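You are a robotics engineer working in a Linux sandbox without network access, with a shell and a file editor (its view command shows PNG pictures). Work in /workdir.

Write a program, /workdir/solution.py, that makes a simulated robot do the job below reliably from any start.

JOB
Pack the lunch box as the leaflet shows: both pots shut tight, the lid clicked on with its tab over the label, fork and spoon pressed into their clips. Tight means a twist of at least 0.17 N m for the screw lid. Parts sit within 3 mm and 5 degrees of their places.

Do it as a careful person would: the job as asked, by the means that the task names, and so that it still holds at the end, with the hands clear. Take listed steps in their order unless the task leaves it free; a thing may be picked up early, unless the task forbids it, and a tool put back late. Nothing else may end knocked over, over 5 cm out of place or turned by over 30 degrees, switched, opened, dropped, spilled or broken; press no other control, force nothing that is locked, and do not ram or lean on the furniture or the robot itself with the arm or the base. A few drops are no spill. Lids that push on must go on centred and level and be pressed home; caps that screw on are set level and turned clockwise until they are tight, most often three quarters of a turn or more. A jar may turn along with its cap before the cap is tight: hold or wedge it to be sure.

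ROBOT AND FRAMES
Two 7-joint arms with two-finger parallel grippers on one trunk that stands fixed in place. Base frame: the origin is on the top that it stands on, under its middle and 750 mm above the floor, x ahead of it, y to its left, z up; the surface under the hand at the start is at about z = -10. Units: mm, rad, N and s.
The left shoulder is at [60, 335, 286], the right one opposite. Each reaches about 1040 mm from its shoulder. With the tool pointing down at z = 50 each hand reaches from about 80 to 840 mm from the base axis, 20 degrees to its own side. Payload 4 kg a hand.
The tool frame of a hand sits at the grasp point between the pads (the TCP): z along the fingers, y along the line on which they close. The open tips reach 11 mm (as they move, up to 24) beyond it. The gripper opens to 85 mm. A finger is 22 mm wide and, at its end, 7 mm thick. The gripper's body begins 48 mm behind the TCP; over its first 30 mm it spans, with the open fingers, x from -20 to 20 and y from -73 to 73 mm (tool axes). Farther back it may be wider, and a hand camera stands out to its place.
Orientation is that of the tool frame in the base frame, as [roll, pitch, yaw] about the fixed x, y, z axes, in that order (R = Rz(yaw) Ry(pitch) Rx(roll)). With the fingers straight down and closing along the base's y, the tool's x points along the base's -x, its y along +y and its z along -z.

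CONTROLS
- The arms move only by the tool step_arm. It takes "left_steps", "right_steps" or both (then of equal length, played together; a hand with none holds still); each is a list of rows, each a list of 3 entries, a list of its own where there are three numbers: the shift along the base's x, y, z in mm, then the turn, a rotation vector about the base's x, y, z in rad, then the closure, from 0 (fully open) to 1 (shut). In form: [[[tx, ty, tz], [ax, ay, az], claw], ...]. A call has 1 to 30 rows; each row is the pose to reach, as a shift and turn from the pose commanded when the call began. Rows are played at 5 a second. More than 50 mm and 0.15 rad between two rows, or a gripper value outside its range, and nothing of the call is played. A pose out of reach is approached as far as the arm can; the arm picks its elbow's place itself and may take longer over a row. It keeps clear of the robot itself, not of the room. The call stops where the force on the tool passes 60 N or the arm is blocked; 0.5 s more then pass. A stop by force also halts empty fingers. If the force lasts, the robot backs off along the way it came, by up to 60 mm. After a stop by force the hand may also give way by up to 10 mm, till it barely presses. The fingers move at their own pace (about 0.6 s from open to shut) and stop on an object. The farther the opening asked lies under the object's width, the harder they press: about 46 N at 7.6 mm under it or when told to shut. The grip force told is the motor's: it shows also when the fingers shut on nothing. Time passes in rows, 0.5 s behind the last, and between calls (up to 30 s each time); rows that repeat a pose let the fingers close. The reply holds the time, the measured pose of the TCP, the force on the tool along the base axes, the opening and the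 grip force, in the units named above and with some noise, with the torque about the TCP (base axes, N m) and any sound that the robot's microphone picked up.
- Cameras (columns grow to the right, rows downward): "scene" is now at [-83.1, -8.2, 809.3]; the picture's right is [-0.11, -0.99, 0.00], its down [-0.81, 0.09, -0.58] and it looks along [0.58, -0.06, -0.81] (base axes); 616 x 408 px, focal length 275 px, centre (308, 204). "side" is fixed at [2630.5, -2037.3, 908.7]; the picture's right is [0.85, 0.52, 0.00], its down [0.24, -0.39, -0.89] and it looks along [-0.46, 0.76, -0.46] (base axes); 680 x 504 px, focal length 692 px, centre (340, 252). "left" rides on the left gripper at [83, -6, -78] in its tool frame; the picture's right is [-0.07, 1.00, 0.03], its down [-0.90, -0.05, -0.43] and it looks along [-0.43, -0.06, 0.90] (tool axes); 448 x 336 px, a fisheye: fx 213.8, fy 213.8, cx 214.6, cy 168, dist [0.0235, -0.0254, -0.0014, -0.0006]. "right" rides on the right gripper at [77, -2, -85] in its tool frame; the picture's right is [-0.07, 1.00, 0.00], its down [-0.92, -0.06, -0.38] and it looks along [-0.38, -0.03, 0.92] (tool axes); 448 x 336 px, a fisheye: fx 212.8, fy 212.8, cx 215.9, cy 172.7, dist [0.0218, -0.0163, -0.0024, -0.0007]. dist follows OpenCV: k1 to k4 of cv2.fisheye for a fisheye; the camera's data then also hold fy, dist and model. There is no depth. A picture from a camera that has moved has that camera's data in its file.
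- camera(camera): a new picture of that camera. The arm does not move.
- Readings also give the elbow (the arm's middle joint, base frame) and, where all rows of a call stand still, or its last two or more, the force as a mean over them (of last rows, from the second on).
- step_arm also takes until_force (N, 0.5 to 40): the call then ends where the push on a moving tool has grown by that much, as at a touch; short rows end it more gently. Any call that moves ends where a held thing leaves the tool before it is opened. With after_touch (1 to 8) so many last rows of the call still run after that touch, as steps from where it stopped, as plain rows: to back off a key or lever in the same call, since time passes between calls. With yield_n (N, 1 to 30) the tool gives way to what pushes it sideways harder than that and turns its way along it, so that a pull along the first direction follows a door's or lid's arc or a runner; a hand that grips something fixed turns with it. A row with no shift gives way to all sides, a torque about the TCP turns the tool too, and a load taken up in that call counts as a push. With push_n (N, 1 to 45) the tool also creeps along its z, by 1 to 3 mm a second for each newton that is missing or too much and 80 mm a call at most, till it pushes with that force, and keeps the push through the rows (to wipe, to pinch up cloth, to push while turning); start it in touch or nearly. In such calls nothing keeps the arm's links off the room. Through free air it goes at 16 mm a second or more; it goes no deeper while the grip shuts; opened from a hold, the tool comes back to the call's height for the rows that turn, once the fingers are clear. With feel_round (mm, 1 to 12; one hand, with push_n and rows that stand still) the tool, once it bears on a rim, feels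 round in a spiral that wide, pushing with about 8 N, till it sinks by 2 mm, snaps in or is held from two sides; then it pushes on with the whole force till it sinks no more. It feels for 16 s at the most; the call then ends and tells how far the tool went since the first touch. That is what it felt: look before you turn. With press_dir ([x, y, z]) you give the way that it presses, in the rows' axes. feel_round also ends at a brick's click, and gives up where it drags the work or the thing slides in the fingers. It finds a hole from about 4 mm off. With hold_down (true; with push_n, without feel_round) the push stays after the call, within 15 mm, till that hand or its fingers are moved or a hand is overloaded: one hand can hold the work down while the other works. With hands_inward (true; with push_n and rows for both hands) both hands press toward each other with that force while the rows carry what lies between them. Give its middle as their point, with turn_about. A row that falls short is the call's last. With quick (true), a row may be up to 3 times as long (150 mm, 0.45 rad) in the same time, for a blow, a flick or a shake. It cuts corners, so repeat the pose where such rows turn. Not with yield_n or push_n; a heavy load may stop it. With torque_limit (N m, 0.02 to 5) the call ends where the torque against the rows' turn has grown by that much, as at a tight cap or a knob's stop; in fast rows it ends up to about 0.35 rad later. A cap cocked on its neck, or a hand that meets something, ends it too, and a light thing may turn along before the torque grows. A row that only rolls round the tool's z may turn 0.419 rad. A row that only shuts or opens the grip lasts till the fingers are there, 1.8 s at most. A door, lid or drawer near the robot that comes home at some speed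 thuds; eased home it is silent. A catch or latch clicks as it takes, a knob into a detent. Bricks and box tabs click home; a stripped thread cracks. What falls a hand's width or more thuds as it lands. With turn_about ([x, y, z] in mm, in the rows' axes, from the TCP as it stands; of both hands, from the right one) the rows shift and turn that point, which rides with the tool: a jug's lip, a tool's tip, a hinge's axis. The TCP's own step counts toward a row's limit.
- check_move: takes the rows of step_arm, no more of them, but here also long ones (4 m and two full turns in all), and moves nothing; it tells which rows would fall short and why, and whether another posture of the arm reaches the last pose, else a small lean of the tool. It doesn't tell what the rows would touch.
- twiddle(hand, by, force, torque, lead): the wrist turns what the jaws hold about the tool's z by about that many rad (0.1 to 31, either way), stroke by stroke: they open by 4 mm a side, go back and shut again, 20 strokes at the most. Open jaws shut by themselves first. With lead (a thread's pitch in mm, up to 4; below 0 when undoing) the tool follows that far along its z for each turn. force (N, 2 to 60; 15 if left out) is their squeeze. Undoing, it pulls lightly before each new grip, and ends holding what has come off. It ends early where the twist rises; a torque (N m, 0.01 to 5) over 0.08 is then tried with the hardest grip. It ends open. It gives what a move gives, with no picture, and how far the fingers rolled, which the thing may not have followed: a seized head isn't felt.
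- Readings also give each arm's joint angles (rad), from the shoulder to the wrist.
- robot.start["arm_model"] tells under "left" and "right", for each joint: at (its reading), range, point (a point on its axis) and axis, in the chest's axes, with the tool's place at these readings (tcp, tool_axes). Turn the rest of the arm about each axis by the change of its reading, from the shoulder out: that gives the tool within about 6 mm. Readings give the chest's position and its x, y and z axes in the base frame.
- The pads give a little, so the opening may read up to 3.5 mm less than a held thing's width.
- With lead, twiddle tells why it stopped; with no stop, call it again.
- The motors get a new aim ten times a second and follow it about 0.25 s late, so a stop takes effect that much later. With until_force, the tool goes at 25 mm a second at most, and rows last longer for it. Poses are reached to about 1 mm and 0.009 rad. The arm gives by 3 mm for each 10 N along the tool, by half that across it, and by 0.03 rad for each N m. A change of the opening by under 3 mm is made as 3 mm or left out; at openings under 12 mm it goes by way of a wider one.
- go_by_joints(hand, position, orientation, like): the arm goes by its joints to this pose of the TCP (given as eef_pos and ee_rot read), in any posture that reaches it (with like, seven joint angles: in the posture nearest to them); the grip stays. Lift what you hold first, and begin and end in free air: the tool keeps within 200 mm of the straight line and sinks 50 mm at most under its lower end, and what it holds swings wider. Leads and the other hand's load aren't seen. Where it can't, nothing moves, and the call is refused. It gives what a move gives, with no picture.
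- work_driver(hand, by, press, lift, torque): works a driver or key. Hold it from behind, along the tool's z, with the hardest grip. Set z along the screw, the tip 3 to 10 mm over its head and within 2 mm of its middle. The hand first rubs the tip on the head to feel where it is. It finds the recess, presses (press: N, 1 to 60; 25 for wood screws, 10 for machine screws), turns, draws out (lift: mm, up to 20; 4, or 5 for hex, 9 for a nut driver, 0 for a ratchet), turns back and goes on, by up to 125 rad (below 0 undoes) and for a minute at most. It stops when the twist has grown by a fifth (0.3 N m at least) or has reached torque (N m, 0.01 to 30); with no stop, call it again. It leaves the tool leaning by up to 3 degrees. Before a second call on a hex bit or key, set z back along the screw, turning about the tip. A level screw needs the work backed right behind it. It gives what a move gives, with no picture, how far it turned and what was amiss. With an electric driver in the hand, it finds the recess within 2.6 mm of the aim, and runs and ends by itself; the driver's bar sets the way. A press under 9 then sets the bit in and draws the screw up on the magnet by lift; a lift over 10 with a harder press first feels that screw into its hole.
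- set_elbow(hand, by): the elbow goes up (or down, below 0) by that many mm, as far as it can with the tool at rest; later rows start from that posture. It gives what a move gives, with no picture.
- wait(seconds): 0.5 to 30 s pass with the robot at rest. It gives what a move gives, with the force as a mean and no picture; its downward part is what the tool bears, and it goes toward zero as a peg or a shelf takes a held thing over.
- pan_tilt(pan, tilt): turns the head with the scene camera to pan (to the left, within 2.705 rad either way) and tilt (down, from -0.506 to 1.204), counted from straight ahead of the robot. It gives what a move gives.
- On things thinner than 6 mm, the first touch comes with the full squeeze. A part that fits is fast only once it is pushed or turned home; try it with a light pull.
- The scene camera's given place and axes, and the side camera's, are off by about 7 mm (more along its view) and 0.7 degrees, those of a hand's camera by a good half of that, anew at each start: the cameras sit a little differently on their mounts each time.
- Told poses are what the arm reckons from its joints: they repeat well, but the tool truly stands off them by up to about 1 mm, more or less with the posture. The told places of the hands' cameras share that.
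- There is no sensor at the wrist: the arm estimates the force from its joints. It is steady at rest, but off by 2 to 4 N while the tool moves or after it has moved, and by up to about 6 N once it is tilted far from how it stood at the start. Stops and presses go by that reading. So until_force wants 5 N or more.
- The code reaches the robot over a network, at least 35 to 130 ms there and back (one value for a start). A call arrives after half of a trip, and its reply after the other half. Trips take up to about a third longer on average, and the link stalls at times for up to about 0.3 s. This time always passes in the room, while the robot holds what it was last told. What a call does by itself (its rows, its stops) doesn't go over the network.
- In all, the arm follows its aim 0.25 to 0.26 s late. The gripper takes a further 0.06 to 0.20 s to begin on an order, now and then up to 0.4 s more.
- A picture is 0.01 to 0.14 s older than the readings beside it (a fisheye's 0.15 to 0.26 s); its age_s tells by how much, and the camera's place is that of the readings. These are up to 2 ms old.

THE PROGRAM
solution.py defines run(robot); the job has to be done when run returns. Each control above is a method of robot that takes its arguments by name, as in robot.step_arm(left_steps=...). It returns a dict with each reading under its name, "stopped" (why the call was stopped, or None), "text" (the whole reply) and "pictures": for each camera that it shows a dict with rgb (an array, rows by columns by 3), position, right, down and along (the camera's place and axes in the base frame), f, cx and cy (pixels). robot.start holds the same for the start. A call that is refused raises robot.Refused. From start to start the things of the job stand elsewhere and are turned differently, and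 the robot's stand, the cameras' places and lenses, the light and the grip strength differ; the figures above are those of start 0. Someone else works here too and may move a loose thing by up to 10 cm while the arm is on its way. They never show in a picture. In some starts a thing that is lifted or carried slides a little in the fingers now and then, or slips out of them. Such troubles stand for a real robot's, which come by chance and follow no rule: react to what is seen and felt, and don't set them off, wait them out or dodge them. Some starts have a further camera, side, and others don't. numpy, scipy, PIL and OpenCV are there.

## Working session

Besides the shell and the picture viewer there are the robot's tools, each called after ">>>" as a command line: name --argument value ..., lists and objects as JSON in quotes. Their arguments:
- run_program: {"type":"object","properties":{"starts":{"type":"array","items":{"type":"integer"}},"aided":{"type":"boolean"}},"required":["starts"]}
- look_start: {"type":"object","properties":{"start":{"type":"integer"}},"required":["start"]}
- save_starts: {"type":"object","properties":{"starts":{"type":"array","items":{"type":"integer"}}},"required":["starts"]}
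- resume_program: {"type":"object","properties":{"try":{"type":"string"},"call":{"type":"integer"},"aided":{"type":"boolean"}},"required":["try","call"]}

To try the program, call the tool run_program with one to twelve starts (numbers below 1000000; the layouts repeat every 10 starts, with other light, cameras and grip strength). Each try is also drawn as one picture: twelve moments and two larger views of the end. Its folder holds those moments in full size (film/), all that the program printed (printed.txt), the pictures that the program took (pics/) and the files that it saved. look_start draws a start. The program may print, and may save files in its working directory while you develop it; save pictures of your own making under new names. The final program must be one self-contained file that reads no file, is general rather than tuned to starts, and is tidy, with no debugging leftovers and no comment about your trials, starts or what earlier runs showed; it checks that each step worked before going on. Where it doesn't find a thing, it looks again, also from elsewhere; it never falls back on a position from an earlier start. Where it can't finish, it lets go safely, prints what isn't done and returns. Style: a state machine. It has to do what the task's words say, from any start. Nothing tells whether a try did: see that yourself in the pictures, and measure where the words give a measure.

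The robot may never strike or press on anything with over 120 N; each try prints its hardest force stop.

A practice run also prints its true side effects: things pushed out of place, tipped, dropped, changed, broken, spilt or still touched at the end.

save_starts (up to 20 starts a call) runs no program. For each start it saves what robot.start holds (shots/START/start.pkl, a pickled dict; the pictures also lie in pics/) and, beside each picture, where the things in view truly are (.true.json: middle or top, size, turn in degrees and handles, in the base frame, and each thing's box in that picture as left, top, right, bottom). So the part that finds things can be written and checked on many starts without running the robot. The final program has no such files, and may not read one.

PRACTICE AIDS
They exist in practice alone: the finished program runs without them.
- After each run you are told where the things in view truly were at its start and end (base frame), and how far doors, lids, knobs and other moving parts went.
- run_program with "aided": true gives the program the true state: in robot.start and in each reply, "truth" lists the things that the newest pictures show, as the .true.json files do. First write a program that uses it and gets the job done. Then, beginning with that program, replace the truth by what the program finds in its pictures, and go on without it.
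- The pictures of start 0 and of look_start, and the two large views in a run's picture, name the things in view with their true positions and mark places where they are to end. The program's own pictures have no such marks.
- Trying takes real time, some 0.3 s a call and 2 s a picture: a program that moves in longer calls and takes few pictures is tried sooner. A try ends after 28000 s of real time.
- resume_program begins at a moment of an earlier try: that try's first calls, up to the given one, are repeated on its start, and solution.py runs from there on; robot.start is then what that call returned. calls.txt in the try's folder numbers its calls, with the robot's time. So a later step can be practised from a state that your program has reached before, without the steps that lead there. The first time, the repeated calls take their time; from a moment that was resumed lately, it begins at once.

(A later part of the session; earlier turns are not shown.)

View /workdir/tmp/m.png

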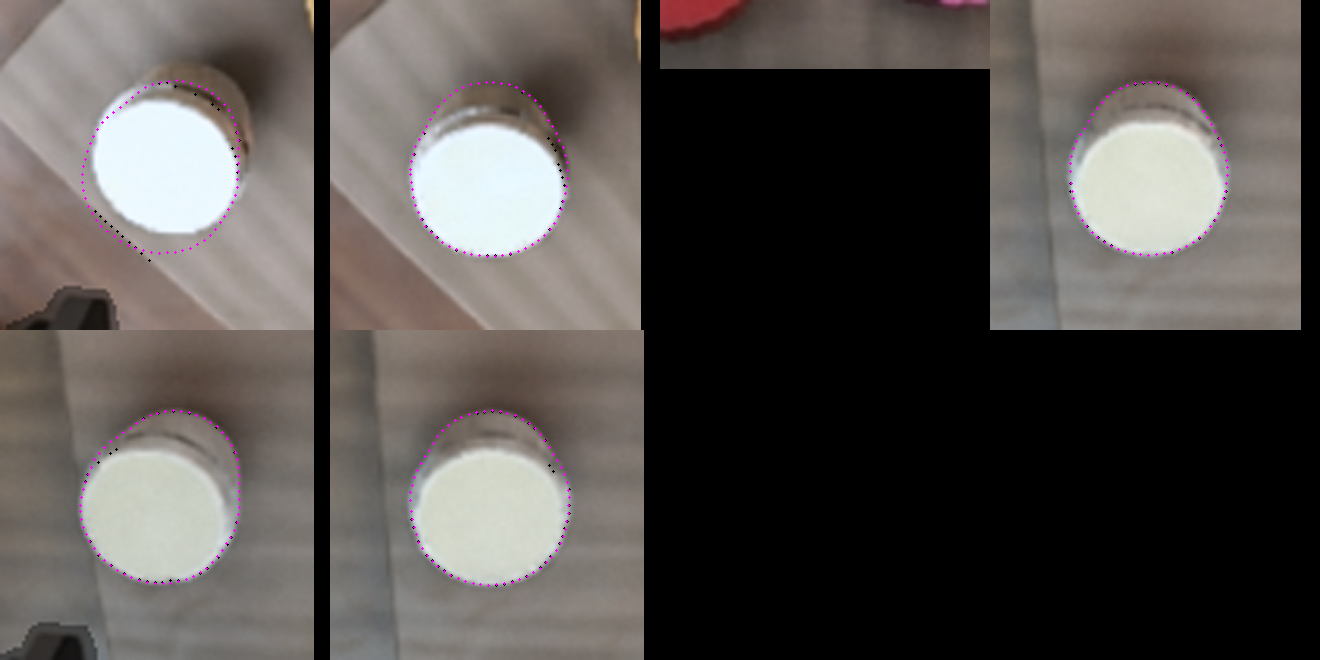

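```bash
cd /workdir && ls && wc -l src/*.py exp/log.py && cat src/a_geom.py src/b_view.py
```

```text
__pycache__
build.sh
exp
explib.py
pics
runs
shots
solution.py
src
start0
tmp
  113 src/a_geom.py
  192 src/b_view.py
  156 src/c_kinds.py
  303 src/e_hand.py
  232 src/f_bench.py
  462 src/g_packer.py
    4 src/z_run.py
   80 exp/log.py
 1542 total
"""Packs the lunch box in the order of its leaflet.

A state machine (Packer) takes each part through locate, grasp, carry, seat, release, fasten and
check. All places come from the cameras: the known shapes of the set are searched for by colour
and then fitted to the edges in the pictures of the hand cameras, which are first calibrated on
the box itself. Seats, snaps and the twist of the screw lid are checked by touch and by sound.
"""

import time
from collections import namedtuple
from enum import Enum, auto
from functools import lru_cache
from itertools import product
from operator import itemgetter

import cv2
import numpy as np
from scipy.spatial.transform import Rotation

PI = np.pi
UP = np.array([0.0, 0.0, 1.0])
LEVERS = np.array([1, 1, 1, 100, 100, 100])  # weigh the turn of a step against its shift
first_item = itemgetter(0)
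inverse = np.linalg.inv


# ---------------------------------------------------------------------------
# Geometry. A pose is a 4 x 4 matrix, in mm.
# ---------------------------------------------------------------------------

def pose(place=(0, 0, 0), turn=(0, 0, 0)):
    T = np.eye(4)
    T[:3, :3] = cv2.Rodrigues(np.array(turn, float))[0]
    T[:3, 3] = place
    return T


def level(place, yaw=0.0):
    return pose(place, (0, 0, yaw))


def hand_pose(place, yaw):
    """Fingers straight down, the camera standing out in the direction yaw."""
    return level(place, yaw) @ pose(turn=(PI, 0, 0))


def raised(T, by):
    return pose((0, 0, by)) @ T


def at_height(T, z):
    return raised(T, z - T[2, 3])


def nudged(T, step):
    """T shifted by step[:3] and turned about its origin by step[3:], in base axes."""
    N = pose(T[:3, 3] + step[:3], step[3:6])
    N[:3, :3] = N[:3, :3] @ T[:3, :3]
    return N


def difference(A, B):
    """The step for which nudged(A, step) is B."""
    turn = Rotation.from_matrix(B[:3, :3] @ A[:3, :3].T).as_rotvec()
    return np.r_[B[:3, 3] - A[:3, 3], turn]


def apply(T, points):
    return np.asarray(points, float) @ T[:3, :3].T + T[:3, 3]


def yaw_of(T):
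    return np.arctan2(T[1, 0], T[0, 0])


def tilt_of(T):
    return np.arccos(np.clip(T[2, 2], -1, 1))


def wrap(angle, period=2 * PI):
    return (angle + period / 2) % period - period / 2


def norm(v):
    return np.linalg.norm(v, axis=-1)


def unit(v):
    return v / (norm(v)[..., None] + 1e-12)


def ramp(v, zero, one):
    return np.clip((v - zero) / (one - zero), 0, 1)


def block(xs, ys, zs):
    return np.array([[x, y, z] for x in xs for y in ys for z in zs], float)


def turned(*profile):
    """Corner points of a body of revolution, from (radius, height) pairs."""
    a = np.arange(40) * PI / 20
    return np.vstack([np.c_[r * np.cos(a), r * np.sin(a), np.full(40, z)] for r, z in profile])


def rounded(half_x, half_y, radius, z):
    """Corner points of a rectangle with round corners."""
    points = []
    for k, (sx, sy) in enumerate(((1, 1), (-1, 1), (-1, -1), (1, -1))):
        for a in (k + np.linspace(0, 1, 5)) * PI / 2:
            points.append((sx * (half_x - radius) + radius * np.cos(a),
                           sy * (half_y - radius) + radius * np.sin(a), z))
    return np.array(points)


# ---------------------------------------------------------------------------
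# Pictures
# ---------------------------------------------------------------------------

# Middle and half width of the hue in degrees, least saturation.
HUES = {"teal": (180, 27, 0.28), "yellow": (49, 18, 0.52), "green": (88, 25, 0.40),
        "orange": (26, 15, 0.56), "pink": (336, 30, 0.30), "red": (359, 21, 0.45),
        "blue": (218, 22, 0.34), "ice": (208, 22, 0.22), "purple": (276, 28, 0.22),
        "crust": (40, 17, 0.45)}


class View:
    """A picture with its camera. `camera` maps (right, down, along) to the base frame."""

    def __init__(self, picture, mount_error=np.eye(4), balance=1.0):
        self.rgb = np.float32(picture["rgb"] / 255 * balance)
        self.tints = self.rgb - 0.9 * cv2.cvtColor(self.rgb, cv2.COLOR_RGB2GRAY)[..., None]
        self.told = pose(picture["position"])
        axes = np.array([picture["right"], picture["down"], picture["along"]], float).T
        self.told[:3, :3] = Rotation.from_matrix(axes).as_matrix()
        self.camera = self.told @ mount_error
        self.focal = np.array([picture["f"], picture.get("fy", picture["f"])], float)
        self.centre = np.array([picture["cx"], picture["cy"]], float) - 0.5
        self.dist = picture["dist"] if picture.get("model") == "fisheye" else None
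        lit = (cv2.blur(self.rgb.max(2), (3, 3)) > 0.035).astype(np.uint8)
        lit = cv2.morphologyEx(lit, cv2.MORPH_CLOSE, np.ones((15, 15), np.uint8))
        self.clear = self.lit = cv2.erode(lit, np.ones((7, 7), np.uint8)).astype(np.float32)
        self.hsv = cv2.split(cv2.cvtColor(cv2.GaussianBlur(self.rgb, (0, 0), 0.6), cv2.COLOR_RGB2HSV))
        hue, saturation, _ = self.hsv
        self.shades = np.intp(hue / 10) * (saturation > 0.15) * 6 + np.intp(saturation * 5.9)
        self.masks = {}

    @property
    def eye(self):
        return self.camera[:3, 3]

    def project(self, points):
        c = (np.asarray(points, float) - self.eye) @ self.camera[:3, :3]
        if self.dist is None:
            return self.centre + self.focal * c[..., :2] / np.maximum(c[..., 2:], 1)
        r = np.hypot(c[..., 0], c[..., 1]) + 1e-9
        angle = np.minimum(np.arctan2(r, c[..., 2]), 1.45)
        bent = angle * np.polyval([*self.dist[::-1], 1], angle * angle)
        return self.centre + self.focal * c[..., :2] * (bent / r)[..., None]

    def sight(self, points):
        """How well places are seen, from 0 to 1: best from straight above."""
        points = np.array(points, ndmin=3)
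        return np.squeeze(sample(self.clear, self.project(points)) * unit(self.eye - points)[..., 2] ** 4)

    def mask(self, colour):
        """How much each pixel looks like the colour, from 0 to 1."""
        if colour not in self.masks:
            hue, saturation, value = self.hsv
            if colour == "white":
                m = ramp(np.log(value + 0.01) - 3 * saturation, -2, -0.3)
            elif colour == "dark":
                m = ramp(saturation, 0.55, 0.4) * ramp(value, 0.55, 0.25)
            else:
                middle, half, least = HUES[colour]
                glare = ramp(value, 0.8, 0.95)
                half, least = half + 6 * glare, least * (1 - 0.4 * glare)
                m = (ramp(abs(wrap(hue - middle, 360)), half + 4, half - 4)
                     * ramp(saturation, least - 0.08, least + 0.08) * ramp(value, 0.06, 0.14))
            self.masks[colour] = m.astype(np.float32)
        return self.masks[colour]

    def outline(self, corners, spacing=2.5):
        """Points on the outline of a convex body: two corners each and the share of the second."""
        rays = corners - self.eye
        ahead = unit(unit(rays).mean(0))
        across = unit(np.cross(ahead, self.camera[:3, 1] + 0.01 * self.camera[:3, 0]))
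        flat = rays @ np.c_[across, np.cross(ahead, across)] / np.maximum(rays @ ahead, 1)[:, None]
        i = cv2.convexHull(np.float32(flat * 200), returnPoints=False)[:, 0]
        j = np.roll(i, -1)
        run = np.r_[0, np.cumsum(norm(unit(rays[i]) - unit(rays[j])) * self.focal[0] + 1e-9)]
        at = np.arange(min(spacing, run[-1]) / 2, run[-1], spacing)
        k = np.searchsorted(run, at) - 1
        t = (at - run[k]) / (run[k + 1] - run[k])
        near, far = norm(rays[i[k]]), norm(rays[j[k]])
        return i[k], j[k], (t * near / (t * near + (1 - t) * far))[:, None]

    def cover(self, bodies, margin=0):
        """The pixels that these convex bodies cover."""
        covered = np.zeros(self.clear.shape, np.uint8)
        for corners in bodies:
            i, j, t = self.outline(corners)
            line = self.project(corners[i] * (1 - t) + corners[j] * t)
            cv2.fillPoly(covered, [np.int32(np.round(line * 8))], 1, shift=3)
        kernel = np.ones((2 * abs(margin) + 1,) * 2, np.uint8)
        return (cv2.dilate if margin > 0 else cv2.erode)(covered, kernel)

    def likeness(self, colour, corners, clear):
        """How much each pixel looks like a body: by its usual colour, and by the shades that lie
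        inside its outline rather than around it. Also gives how much of the inside has the colour."""
        inside, rim, wide = (self.cover([corners], margin) * clear > 0.5 for margin in (-2, 2, 14))
        own, other = (np.bincount(self.shades[area], minlength=37 * 6) / (area.sum() + 20)
                      for area in (inside, wide & ~rim))
        learnt = np.float32((own + 0.001) / (own + other + 0.002))[self.shades]
        return self.mask(colour) + learnt, self.mask(colour)[inside]


def sample(image, pixels):
    pixels = np.float32(pixels)
    return cv2.remap(image, pixels[..., 0], pixels[..., 1], cv2.INTER_LINEAR)


def find_edges(image, clear, likeness, pixels, normals, reach):
    """Where the likeness ends along each outward normal: offsets in pixels, found, visible."""
    s = np.arange(-reach - 4, reach + 4.1, 0.5)
    line = pixels[:, None] + s[None, :, None] * normals[:, None]
    side = (normals[:, ::-1] * (0.9, -0.9))[:, None]
    rgb = sum(sample(image, line + k * side) for k in (-1, 0, 1)) / 3
    mask = sum(sample(likeness, line + k * side) for k in (-1, 0, 1)) / 3
    free = sample(clear, line) > 0.99
    k = np.arange(8, len(s) - 8)
    fall = sum(mask[:, k - d] - mask[:, k + d] for d in (2, 3, 4, 5)) / 4
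    slope = norm(rgb[:, k + 1] - rgb[:, k - 1])
    score = fall * np.sqrt(slope) * np.exp(-0.5 * (s[k] / reach) ** 2)
    score *= free[:, k - 4] & free[:, k] & free[:, k + 4]
    best = score.argmax(1)
    rows = np.arange(len(pixels))
    around = rgb[rows[:, None], k[best][:, None] + np.arange(-4, 5)]
    change = unit(around[:, 6:].mean(1) - around[:, :3].mean(1))
    weight = np.maximum(((around[:, 2:] - around[:, :-2]) * change[:, None]).sum(2), 0) ** 2 + 1e-12
    offset = s[k[best]] + weight @ np.arange(-1.5, 1.6, 0.5) / weight.sum(1)
    found = (fall[rows, best] > 0.25) & (slope[rows, best] > 0.02) & (score[rows, best] > 0)
    return offset, found, free[:, len(s) // 2]


class Fit:
    """Parameters of a shape, fitted so that its outlines lie on the edges in some views.

    build(x, view) gives the shape as (colour, corners) of convex bodies; those without a colour
    only hide, as do the bodies from hidden(view). `leeway` is how far each parameter is expected
    to be off; 0 keeps it fixed. `merit` is the share of the visible outline that has an edge at its
    place, and less where the colour inside is wrong."""

    def __init__(self, build, start, leeway, views, reaches, hidden=lambda view: []):
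        self.build, self.views, self.x = build, views, np.array(start, float)
        start, leeway = self.x.copy(), np.array(leeway, float)
        steps = np.diag(leeway)[leeway > 0]
        clear = [view.clear * (1 - view.cover(hidden(view))) for view in views]
        u = np.zeros(len(steps))
        self.merit = 0.0
        for reach in reaches:
            self.pair_up(views, clear, reach)
            if sum(len(p[2]) for p in self.pairs) < 8:
                return
            slopes = np.array([(self.misses(self.x + 0.01 * d) - self.misses(self.x)) / 0.01
                               for d in steps]).T
            miss, before = self.misses(self.x), u
            for scale in np.geomspace(reach, max(reach / 5, 0.45), 8):
                weight = 1 / (1 + ((miss + slopes @ (u - before)) / scale) ** 2) ** 1.5
                normal = slopes.T @ (slopes * weight[:, None]) + np.eye(len(u))
                u = np.linalg.solve(normal, slopes.T @ (weight * (slopes @ before - miss)))
            self.x = start + u @ steps
        support = (abs(self.misses(self.x)) < 1.1).sum() / max(self.visible, 20)
        self.merit = support * ramp(np.mean(self.tints + [0.5] * 5), 0.03, 0.3)

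    def pair_up(self, views, clear, reach):
        self.pairs, self.tints, self.visible = [], [], 0
        for view, free in zip(views, clear):
            bodies = self.build(self.x, view)
            for n, (colour, corners) in enumerate(bodies):
                if colour is None:
                    continue
                i, j, t = view.outline(corners)
                points = corners[i] * (1 - t) + corners[j] * t
                pixels = view.project(points)
                along = unit(view.project(points + 0.1 * unit(corners[j] - corners[i])) - pixels)
                normals = along[:, ::-1] * (1, -1)
                others = [b for m, (c, b) in enumerate(bodies) if m != n and c in (colour, None)]
                own = free * (1 - view.cover(others)) if others else free
                likeness, tints = view.likeness(colour, corners, own)
                self.tints.extend(tints)
                image = view.tints if colour in HUES else view.rgb
                offset, ok, visible = find_edges(image, own, likeness, pixels, normals, reach)
                edges = pixels + offset[:, None] * normals
                self.pairs.append((view, n, i[ok], j[ok], t[ok], edges[ok], normals[ok]))
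                self.visible += visible.sum()

    def misses(self, x):
        bodies = {view: self.build(x, view) for view in self.views}
        out = []
        for view, n, i, j, t, edges, normals in self.pairs:
            corners = bodies[view][n][1]
            pixels = view.project(corners[i] * (1 - t) + corners[j] * t)
            out.append(((pixels - edges) * normals).sum(1))
        return np.concatenate(out)
```

```bash
cd /workdir && cat src/c_kinds.py
```

```text
# ---------------------------------------------------------------------------
# The parts of the set, as coloured convex bodies at scale 1; the scale is measured.
# Each origin lies on the part's underside. The box's x points to the right of
# someone who faces the label.
# ---------------------------------------------------------------------------

def prism(half_x, half_y, radius, *heights):
    return np.vstack([rounded(half_x, half_y, radius, z) for z in heights])


def ellipse(middle, half_x, half_y, z):
    return turned((1, z)) * (half_x, half_y, 1) + (middle, 0, 0)


RIM, FLOOR, WALL = 51.0, 3.8, 2.3
BOX_X, BOX_Y = 107.9, 74.8
PITCH = 4.0  # of the screw lid's thread
POT = turned((19.6, 0), (22.3, 24), (20.4, 34.7))
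HANDLE = block((-38, 43), (-5.5, 5.5), (0, 8))
SHAPES = {
    "box": [("teal", prism(BOX_X, BOX_Y, 8, 0, RIM))],
    "long divider": [("yellow", block((-104.5, 104.5), (-1.4, 1.4), (0, 38)))],
    "short divider": [("green", block((-71.5, 71.5), (-1.4, 1.4), (0, 38)))],
    "raisin pot": [("orange", POT), ("dark", turned((19, 34.7)))],
    "dip pot": [("white", POT)],
    "screw lid": [("red", turned((23.9, 0), (24, 10.7)))],
    "snap lid": [("blue", turned((23.4, 0), (24, 10.4)))],
    "baking cup": [("pink", turned((19.5, 0), (26.6, 21)))],
    "quiche": [("crust", turned((18, 0), (23.5, 22), (23.5, 25.2)))],
    "clementine": [("orange", turned(*[(25 * np.sin(a) ** 0.23, 19 * (1 - np.cos(a)))
                                      for a in np.linspace(0.2, PI - 0.2, 11)]))],
    "ice pack": [("ice", np.vstack([prism(25.3, 25.3, 5.5, 3.5, 20.9),
                                    prism(21.8, 21.8, 2, 0, 24.4)]))]
    + [("white", apply(level((0, 0, 24.6), k * PI / 3), block((-14, 14), (-1.2, 1.2), (0,))))
       for k in range(3)],
    "box lid": [("teal", prism(110.5, 77.2, 10, 0, 11)),
                ("white", block((-37.3, 37.3), (-6.5, 6.5), (12, 27.4)))]
    + [(colour, block((x - 4.2, x + 4.2), (y - 9, y + 9), (12, 22)))
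       for colour, y in (("yellow", -44), ("purple", 44)) for x in (-47.3, 0)],
    "fork": [("yellow", HANDLE),
             ("yellow", np.vstack([block((43,), (-5.5, 5.5), (5, 8)),
                                   block((52,), (-10.4, 10.4), (5, 8)),
                                   block((82,), (-9, 9), (6, 8))]))],
    "spoon": [("purple", HANDLE),
              ("purple", np.vstack([ellipse(61.5, 19.7, 14.1, 8), ellipse(61.5, 13, 9, 3)]))],
}


# period: the turn after which the part looks the same; 0 if it is round.
# width: across the fingers; held: their opening on it; shut, loose: the openings asked to hold it
# and to let it go; tips: their height over its underside; offsets: where along it to take it.
# entry: how far it goes into its seat; push: the force in N for that, 0 if it is only set down.
# top, spread: where the tips press on it and their opening then; drag: whether it may be dragged;
# inside: the opening at which the fingers fill it.
Handling = namedtuple("Handling", "period width held shut loose tips offsets entry push top spread drag inside",
                      defaults=(0, 0, False, 0))
HANDLING = {
    "box": Handling(PI, 0, 0, 0, 0, 0, (), 0, 0),
    "long divider": Handling(PI, 3, 2, 0, 14, 20, (12, -12, 55, -55), 47, 10),
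    "short divider": Handling(PI, 3, 2, 0, 14, 20, (19, -19, 48, -48), 47, 10),
    "raisin pot": Handling(0, 44, 40, 34.5, 47, 25, (0,), 0, 0, 34.7, 30, True),
    "dip pot": Handling(0, 44, 39, 33.5, 47, 25, (0,), 0, 0, 34.7, 30, True),
    "screw lid": Handling(0, 48, 47, 0, 53, 3.5, (0,), 9, 7, 11, 28, True),
    "snap lid": Handling(0, 48, 47, 0, 53, 3.5, (0,), 9, 12, 11, 28, True),
    "baking cup": Handling(0, 53, 36, 36, 47, 6, (0,), 0, 0, 2, 0, True, 19),
    "quiche": Handling(0, 47, 44, 43, 49, 18, (0,), 0, 0),
    "clementine": Handling(0, 50, 47, 46.3, 52, 18, (0,), 0, 0),
    "ice pack": Handling(PI, 51, 51, 45, 55, 16, (0,), 0, 0, 24.4, 24, True),
    "box lid": Handling(2 * PI, 13, 12, 0, 28, 14, (0,), 8, 10, 27.4),
    "fork": Handling(2 * PI, 11, 10, 0, 20, 1, (0,), 6, 8, 8),
    "spoon": Handling(2 * PI, 11, 10, 0, 20, 1, (0,), 6, 8, 8),
}


class Part:
    """A part with its place on its base, which is another part or else the box."""

    def __init__(self, kind, place, yaw=0.0, base=None, fastening=None, proud=0.0):
        self.kind, self.how = kind, HANDLING[kind]
        self.place, self.yaw, self.base = np.array(place, float), yaw, base
        self.fastening, self.proud = fastening, proud  # proud: its height until it is fastened
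        self.pose = None  # in the base frame
        self.packed = self.fast = False
        self.tries = self.corrections = 0
        self.snaps = 0  # how many had been heard when it was set on its seat


def leaflet():
    """The parts in the order and at the places that the leaflet shows."""
    left, right, front, back = -70.5, 70.5, -36.5, 36.5
    dividers = [Part("long divider", (0, 0, FLOOR))]
    dividers += [Part("short divider", (x, 0, FLOOR), PI / 2) for x in (-35, 35)]
    pots = [Part("raisin pot", (left, front, FLOOR)), Part("dip pot", (left, back, FLOOR))]
    caps = [Part("screw lid", (0, 0, 26.2), base=pots[0], fastening="screw", proud=6),
            Part("snap lid", (0, 0, 26), base=pots[1], fastening="snap", proud=5.5)]
    cups = [Part("baking cup", (0, y, FLOOR)) for y in (front, back)]
    quiches = [Part("quiche", (0, 0, 2.6), base=cup) for cup in cups]
    sides = [Part("ice pack", (right, front, FLOOR)), Part("clementine", (right, back, FLOOR))]
    lid = Part("box lid", (0, 0, 43.5), fastening="snap", proud=1.5)
    cutlery = [Part(kind, (-23.5, y, 15.9), base=lid, fastening="snap", proud=1.5)
               for kind, y in (("fork", -44), ("spoon", 44))]
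    return dividers + pots + caps + cups + quiches + sides + [lid] + cutlery


def grain(image):
    """The edges of an image as two channels that hold their strength and doubled direction."""
    slope = cv2.Sobel(image, cv2.CV_32F, 1, 0) + 1j * cv2.Sobel(image, cv2.CV_32F, 0, 1)
    doubled = np.atleast_3d(slope ** 2).sum(2)
    return np.dstack([doubled.real, doubled.imag])


def top_view(views, colour, grid, heights):
    """Three channels over a level grid: where the colour shows at two heights, and the edges at
    the upper one. Steep views count most."""
    total, seen = 0, 0.01
    for view in views:
        low, high = (view.project(grid + z * UP) for z in heights)
        weight = sample(view.clear, low) * sample(view.clear, high) * unit(view.eye - grid)[..., 2] ** 4
        mask = np.minimum(sample(view.mask(colour), low), sample(view.mask(colour), high))
        edges = grain(np.log(sample(view.rgb, high) + 0.1))
        total = total + weight[..., None] * np.dstack([mask, edges / (norm(edges)[..., None] + 1)])
        seen = seen + weight[..., None]
    return np.float32(total / seen)


def search(shape, period, views, frame, spans, count):
    """The best (score, pose) at which the shape may stand, within the spans along a level frame."""
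    radius = max(norm(corners[:, :2]).max() for _, corners in shape)
    cell = 5.0 if radius > 120 else 2.5
    yaws = np.arange(0, period, 1.6 * cell / radius) if period else [0]
    half, middle = int(radius / cell) + 5, np.intp(np.array(spans) / cell)
    xs, ys = np.meshgrid(*(np.arange(-n - half, n + half + 1) * cell for n in middle))
    scores = np.zeros((len(yaws), *(2 * middle[::-1] + 1)), np.float32)
    for colour in dict(shape):
        bodies = [corners for c, corners in shape if c == colour]
        z = np.vstack(bodies)[:, 2]
        layer = top_view(views, colour, apply(frame, np.dstack([xs, ys, 0 * xs])),
                         z.min() + np.ptp(z) * np.array([0.3, 0.92]))
        for score, yaw in zip(scores, yaws):
            inside = np.zeros((2 * half + 1,) * 2, np.uint8)
            for corners in bodies:
                flat = apply(level((0, 0, 0), yaw), corners)[:, :2] / cell + half
                cv2.fillConvexPoly(inside, cv2.convexHull(np.int32(np.round(flat * 8))), 1, shift=3)
            away = cv2.distanceTransform(1 - inside, cv2.DIST_L2, 3)
            ring, edges = (away > 1.2) & (away < 4.4), grain(np.float32(inside))
            pattern = np.dstack([inside / inside.sum() - ring / ring.sum(), edges / norm(edges).sum()])
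            score += cv2.matchTemplate(layer, np.float32(pattern), cv2.TM_CCORR) / (2 * len(dict(shape)))
    best, found = scores.max(0), []
    for _ in range(count):
        row, column = np.unravel_index(best.argmax(), best.shape)
        place = np.r_[((column, row) - middle) * cell, 0]
        found.append((float(best[row, column]), frame @ level(place, yaws[scores[:, row, column].argmax()])))
        cv2.circle(best, (int(column), int(row)), 15, -1, -1)
    return found
```

```bash
cd /workdir && cat src/e_hand.py
```

```text
# ---------------------------------------------------------------------------
# The arms
# ---------------------------------------------------------------------------

class Trouble(Exception):
    """A step did not go as it should."""


class Link:
    """The robot, with its newest readings and a count of the snaps that it has heard."""

    def __init__(self, robot):
        self.robot, self.readings, self.snaps = robot, dict(robot.start), 0

    def call(self, control, **arguments):
        try:
            reply = getattr(self.robot, control)(**arguments)
        except self.robot.Refused as refusal:
            raise Trouble(f"{control} was refused: {refusal}")
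        self.readings.update(reply)
        for line in reply.get("text", "").splitlines():
            self.snaps += line.startswith("heard") and ("snap" in line or "click" in line)
        return reply


def tip_reach(gap):
    """How far the finger tips lie beyond the TCP at this opening."""
    return np.sqrt(57.5 ** 2 - (gap / 2 - 5.5) ** 2) - 33.0


def gripper(gap):
    """The gripper as convex bodies in the tool frame; the two pads come first."""
    y, z = gap / 2, tip_reach(gap)

    def bar(half_width, *section):
        return np.array([(x, y + out, z - up) for x in (-half_width, half_width) for out, up in section])

    pad = prism(11, 18.75, 4.8, y, y + 6.6)[:, [0, 2, 1]] + (0, 0, z - 18.75)
    bracket = bar(7.5, (6.6, 4), (9.7, 6.2), (13.5, 11), (13.5, 46), (6.6, 46))
    knuckle = np.vstack([bar(19.5, (1.5, 44.5), (7.5, 38.5), (11.7, 40.3), (13.5, 44.5), (13.5, 50)),
                         block((-19.5, 19.5), (6, 20), (-83, -72))])
    lever = np.vstack([bar(14, (13, 45), (31, 45), (31, 57)), block((-14, 14), (25, 68), (-85,))])
    palm = block((-38, 38), (-40, 40), (-140, -65))
    return [body * (1, side, 1) for body in (pad, bracket, knuckle, lever) for side in (1, -1)] + [palm]


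def centred(held, period):
    """The pose in the tool frame that a part takes as the fingers shut on it."""
    skew = wrap(yaw_of(held), PI / 2) if period else 0
    held = nudged(held, np.r_[0, 0, 0, 0, 0, -skew])
    held[1, 3] = 0
    return held


@lru_cache(maxsize=None)
def skin(gap):
    """Points all over the gripper and its camera, in the tool frame."""
    camera = block((38, 78, 118), (-32, 0, 32), (-120, -58))
    points = [np.linspace(body[:, None], body[None], 9).reshape(-1, 3) for body in gripper(gap) + [camera]]
    points = np.vstack(points)
    return points[np.unique(np.round(points / (2, 1, 2)), axis=0, return_index=True)[1]]


class Hand:
    OPEN = 85.0
    NEAREST = 245.0  # from shoulder to wrist, with the elbow fully bent
    STIFFNESS = np.array([1, 1, 1, 1, 0.25, 0.25, 0.25]) * 1e6  # of the joints, in N mm / rad

    def __init__(self, link, side):
        self.link, self.side = link, side
        self.sign = 1 if side == "left" else -1
        self.model = link.readings["arm_model"][side]
        joints = np.array(self.model["point"], float)
        self.shoulder = np.r_[joints[0, :2], joints[1, 2]] + link.readings["chest position"]
        self.length = norm(joints[3] - joints[1]) + norm(joints[5] - joints[3])
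        self.wrist = norm(self.model["tcp"] - joints[5])
        self.asked = min(self.gap, self.OPEN)
        self.mount_error, self.balance = np.eye(4), np.ones(3)
        self.unloaded, self.strain = 0.0, np.zeros(6)

    def read(self, name):
        return np.array(self.link.readings[f"{self.side}_{name}"], float)

    @property
    def tcp(self):
        return pose(self.read("eef_pos"), Rotation.from_euler("xyz", self.read("ee_rot")).as_rotvec())

    @property
    def gap(self):
        return float(self.read("finger_gap"))

    @property
    def push(self):
        return self.read("ft_force")[2] - self.unloaded

    def look(self):
        time.sleep(0.35)  # a picture is older than its readings
        picture = self.link.call("camera", camera=self.side)["pictures"][self.side]
        view = View(picture, self.mount_error, self.balance)
        view.tcp, view.fingers = self.tcp, [apply(self.tcp, body) for body in gripper(self.gap)]
        view.clear = view.lit * (1 - view.cover(view.fingers, 2))
        return view

    def calibrate(self, floor, views, scale=None):
        """Finds how the camera really sits, from views of the box, whose floor has a known height.
        Gives the pose of that floor and, unless it is known, the scale of the box."""
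        def build(x, view):
            shift = view.camera @ inverse(view.told @ pose(x[5:8], x[8:]))
            box = prism(BOX_X, BOX_Y, 8, -FLOOR, RIM - FLOOR) * x[4]
            return [("teal", apply(shift @ level(x[:3], x[3]), box))]

        fit = Fit(build, [*floor[:3, 3], yaw_of(floor), scale or 1.02, 0, 0, 0, 0, 0, 0],
                  [10, 10, 0, 0.1, 0 if scale else 0.03, 3, 3, 5, 0.006, 0.006, 0.006],
                  views, (14, 10, 6, 3, 2, 2))
        if fit.merit < 0.55:
            raise Trouble(f"the {self.side} camera's views of the box do not agree")
        self.mount_error = pose(fit.x[5:8], fit.x[8:])
        return level(fit.x[:3], fit.x[3]), fit.x[4]

    def balance_white(self, views):
        """The gripper is grey."""
        grey = np.mean([view.rgb[view.cover(view.fingers, -6) * view.lit > 0.5].mean(0) for view in views], 0)
        self.balance = self.balance * grey.mean() / grey

    # Reach

    def spare_reach(self, T):
        distance = norm(T[:3, 3] - self.wrist * T[:3, 2] - self.shoulder)
        return min(self.length - distance, distance - self.NEAREST)

    def within_reach(self, T):
        """The pose, shifted along the line from the shoulder as far as it has to be."""
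        out = np.r_[unit((T[:3, 3] - self.shoulder)[:2]), 0]
        shifted = [pose(d * out) @ T for d in sorted(range(-400, 101, 5), key=abs)]
        return next((S for S in shifted if self.spare_reach(S) > 15), T)

    def bearing(self, place):
        return np.arctan2(place[1] - self.shoulder[1], place[0] - self.shoulder[0])

    def winding(self, T):
        """About how far the last joint stands from its middle at this pose, anticlockwise."""
        return wrap(yaw_of(T) - self.bearing(T[:3, 3]))

    def above(self, place, winding=0.0):
        return self.within_reach(hand_pose(place, self.bearing(place) + winding))

    def effort(self, T):
        """A cost that grows as the pose nears the end of the arm's reach or of its last joint."""
        spare, winding = min(self.spare_reach(T), self.spare_reach(raised(T, 70))), abs(self.winding(T))
        return 0.4 * winding ** 2 + 200 * max(winding - 2.5, 0) + 3 * ramp(spare, 150, 0) + 5 * max(20 - spare, 0)

    @property
    def home(self):
        return self.above(self.shoulder + (500, self.sign * 170, 0))

    def straighten(self):
        """Goes home by the joints, into the posture with the elbow up and the last joint at its middle."""
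        orientation = Rotation.from_matrix(self.home[:3, :3]).as_euler("xyz")
        try:
            self.link.call("go_by_joints", hand=self.side, position=self.home[:3, 3].tolist(),
                           orientation=orientation.tolist(), like=[0.0, 0.55, 0.0, 1.2, 0.0, 1.4, 0.0])
        except Trouble as trouble:
            print(trouble)
            self.park()

    # Moves through the air

    def rows(self, steps, **options):
        """Plays these steps from the present aim; gives why the call was stopped, or ''."""
        claw = float(np.clip(1 - self.asked / self.OPEN, 0, 1))
        rows = [[list(map(float, s[:3])), list(map(float, s[3:])), claw] for s in steps]
        reply = self.link.call("step_arm", **{f"{self.side}_steps": rows}, **options)
        if reply["stopped"]:
            self.strain = np.zeros(6)
        return reply["stopped"] or ""

    def line(self, step, count, **options):
        count = int(np.clip(np.ceil(count), 1, 30))
        return self.rows([np.array(step, float) * (k + 1) / count for k in range(count)], **options)

    def path(self, goals, pace):
        """Poses that lead through the goals, never turning the last joint across its end."""
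        poses, now = [], self.tcp
        wound = -self.sign * self.read("joint angles")[6]
        wound += wrap(self.winding(now) - wound)
        for goal in goals:
            spin = self.winding(goal) - wound + self.bearing(goal[:3, 3]) - self.bearing(now[:3, 3])
            if abs(wrap(spin)) < 0.2 and norm((goal - now)[:2, 3]) < 30:
                spin = wrap(spin)
            step = difference(nudged(now, np.r_[0, 0, 0, 0, 0, spin]), goal)
            lean = level((0, 0, 0), -spin)[:3, :3] @ step[3:]
            rows = max(norm(step[:3]) / pace, (abs(spin) + norm(lean)) / 0.145)
            speeds = np.r_[0.4, np.ones(max(int(np.ceil(rows - 0.8)), 0)), 0.4]
            for t in np.cumsum(speeds) / speeds.sum():
                poses.append(nudged(nudged(now, t * np.r_[step[:3], lean]), np.r_[0, 0, 0, 0, 0, t * spin]))
            wound += spin - self.bearing(goal[:3, 3]) + self.bearing(now[:3, 3])
            now = goal
        return poses

    def go(self, *goals, gap=None, pace=45):
        """Through free air along these poses."""
        self.asked = self.asked if gap is None else gap
        poses, origin = self.path(goals, pace), self.tcp
        while poses:
            stopped = self.rows([difference(origin, T) for T in poses[:21]])
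            if stopped and "left the tool" not in stopped:
                raise Trouble(f"the {self.side} arm was stopped: {stopped}")
            if stopped:
                misses = [difference(self.tcp, T) * LEVERS for T in poses[:21]]
                reached = int(np.argmin(norm(np.array(misses))))
                origin, poses = self.tcp, poses[reached:]
            else:
                origin, poses = poses[:21][-1], poses[21:]
        miss = difference(self.tcp, goals[-1])
        if norm(miss[:3]) > 15 or norm(miss[3:]) > 0.08:
            raise Trouble(f"the {self.side} arm fell short by {norm(miss[:3]):.0f} mm")

    def travel(self, goal, height, gap=None, pace=45):
        """To the goal, crossing at this height at least."""
        ends = [at_height(T, height) for T in (self.tcp, goal) if T[2, 3] < height - 3]
        if gap is not None and self.tcp[2, 3] < height - 25:
            self.go(ends.pop(0), pace=20)
        self.go(*ends, goal, gap=gap, pace=pace)

    def park(self):
        if norm((self.home - self.tcp)[:3, 3]) > 20:
            self.travel(self.home, max(min(self.tcp[2, 3] + 80, 170), 130), self.OPEN)

    def settle(self, goal):
        """Takes out the small error that a move leaves."""
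        for _ in range(3):
            miss = difference(self.tcp, goal)
            if norm(miss[:3]) < 0.5 and norm(miss[3:]) < 0.005:
                break
            self.line(miss, max(norm(miss[:3]) / 10, norm(miss[3:]) / 0.1))

    def set_gap(self, gap):
        self.asked = gap
        self.rows([np.zeros(6)])

    def grip(self, gap):
        """Shuts to this opening, and on something soft a little further each time till it holds."""
        for less in (0, 0.7, 1.4, 2.1):
            if less:
                self.set_gap(gap + 4)
            self.set_gap(gap - less)
            if self.read("finger_force") > 1.2:
                return
        raise Trouble(f"the {self.side} fingers hold nothing")

    # Moves in touch

    def lower(self, goal, pace=5.0, force=8):
        """Straight to the goal, unless something is met first; tells whether it was."""
        self.unloaded = self.read("ft_force")[2]
        step = difference(self.tcp, goal)
        return "force" in self.line(step, norm(step[:3]) / pace, until_force=force)

    def touch(self, lowest):
        """Comes to rest on what lies below; gives the height of the finger tips there."""
        if self.lower(lowest, 2.5, 6):
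            self.press(6, lowest[2, 3])
        if self.tcp[2, 3] < lowest[2, 3] + 1.5:
            raise Trouble(f"the {self.side} fingers met nothing")
        return self.tcp[2, 3] - tip_reach(self.gap)

    def give(self):
        """The step of the aim that adds a newton of push straight down and none sideways."""
        T, place, columns = pose(self.link.readings["chest position"]), self.tcp[:3, 3], []
        for point, axis, angle in zip(np.array(self.model["point"]), np.array(self.model["axis"]),
                                      self.read("joint angles") - self.model["at"]):
            turning = T[:3, :3] @ axis
            columns.append(np.r_[np.cross(turning, place - apply(T, point)), turning])
            T = T @ pose(point, angle * axis) @ pose(-point)
        jacobian = np.array(columns).T
        return -jacobian @ (jacobian[2] / self.STIFFNESS) - (0, 0, 0.28, 0, 0, 0)

    def press(self, force, lowest):
        """From a touch, pushes down till the force is reached, a snap is heard or the TCP is
        at the lowest height."""
        snaps = self.link.snaps
        for _ in range(12):
            missing, before = force - self.push, self.push
            if missing < 1.5 or self.link.snaps > snaps or self.tcp[2, 3] < lowest:
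                break
            step = self.give() * min(0.9 * missing, 12)
            self.strain += step
            self.line(step, -step[2] / 2.5)
            # Where the work gave way, the arm did not bend as the step had allowed for.
            spare = step - self.give() * (self.push - before)
            if spare[2] < -2.5 and self.strain.any():
                self.strain -= spare
                self.line(-spare * (1, 1, 0, 1, 1, 1), 1)

    def ease_off(self, lift=0.0):
        """Takes the push away as it was built up, and then rises."""
        back, self.strain = -self.strain, np.zeros(6)
        steps = list(np.linspace(0, back, int(back[2] / 6) + 2)[1:])
        goal = raised(self.tcp, lift)
        if self.rows(steps + [back + (0, 0, min(h, lift), 0, 0, 0) for h in np.arange(4, lift + 4, 4)]) and lift:
            self.go(goal, pace=10)
```

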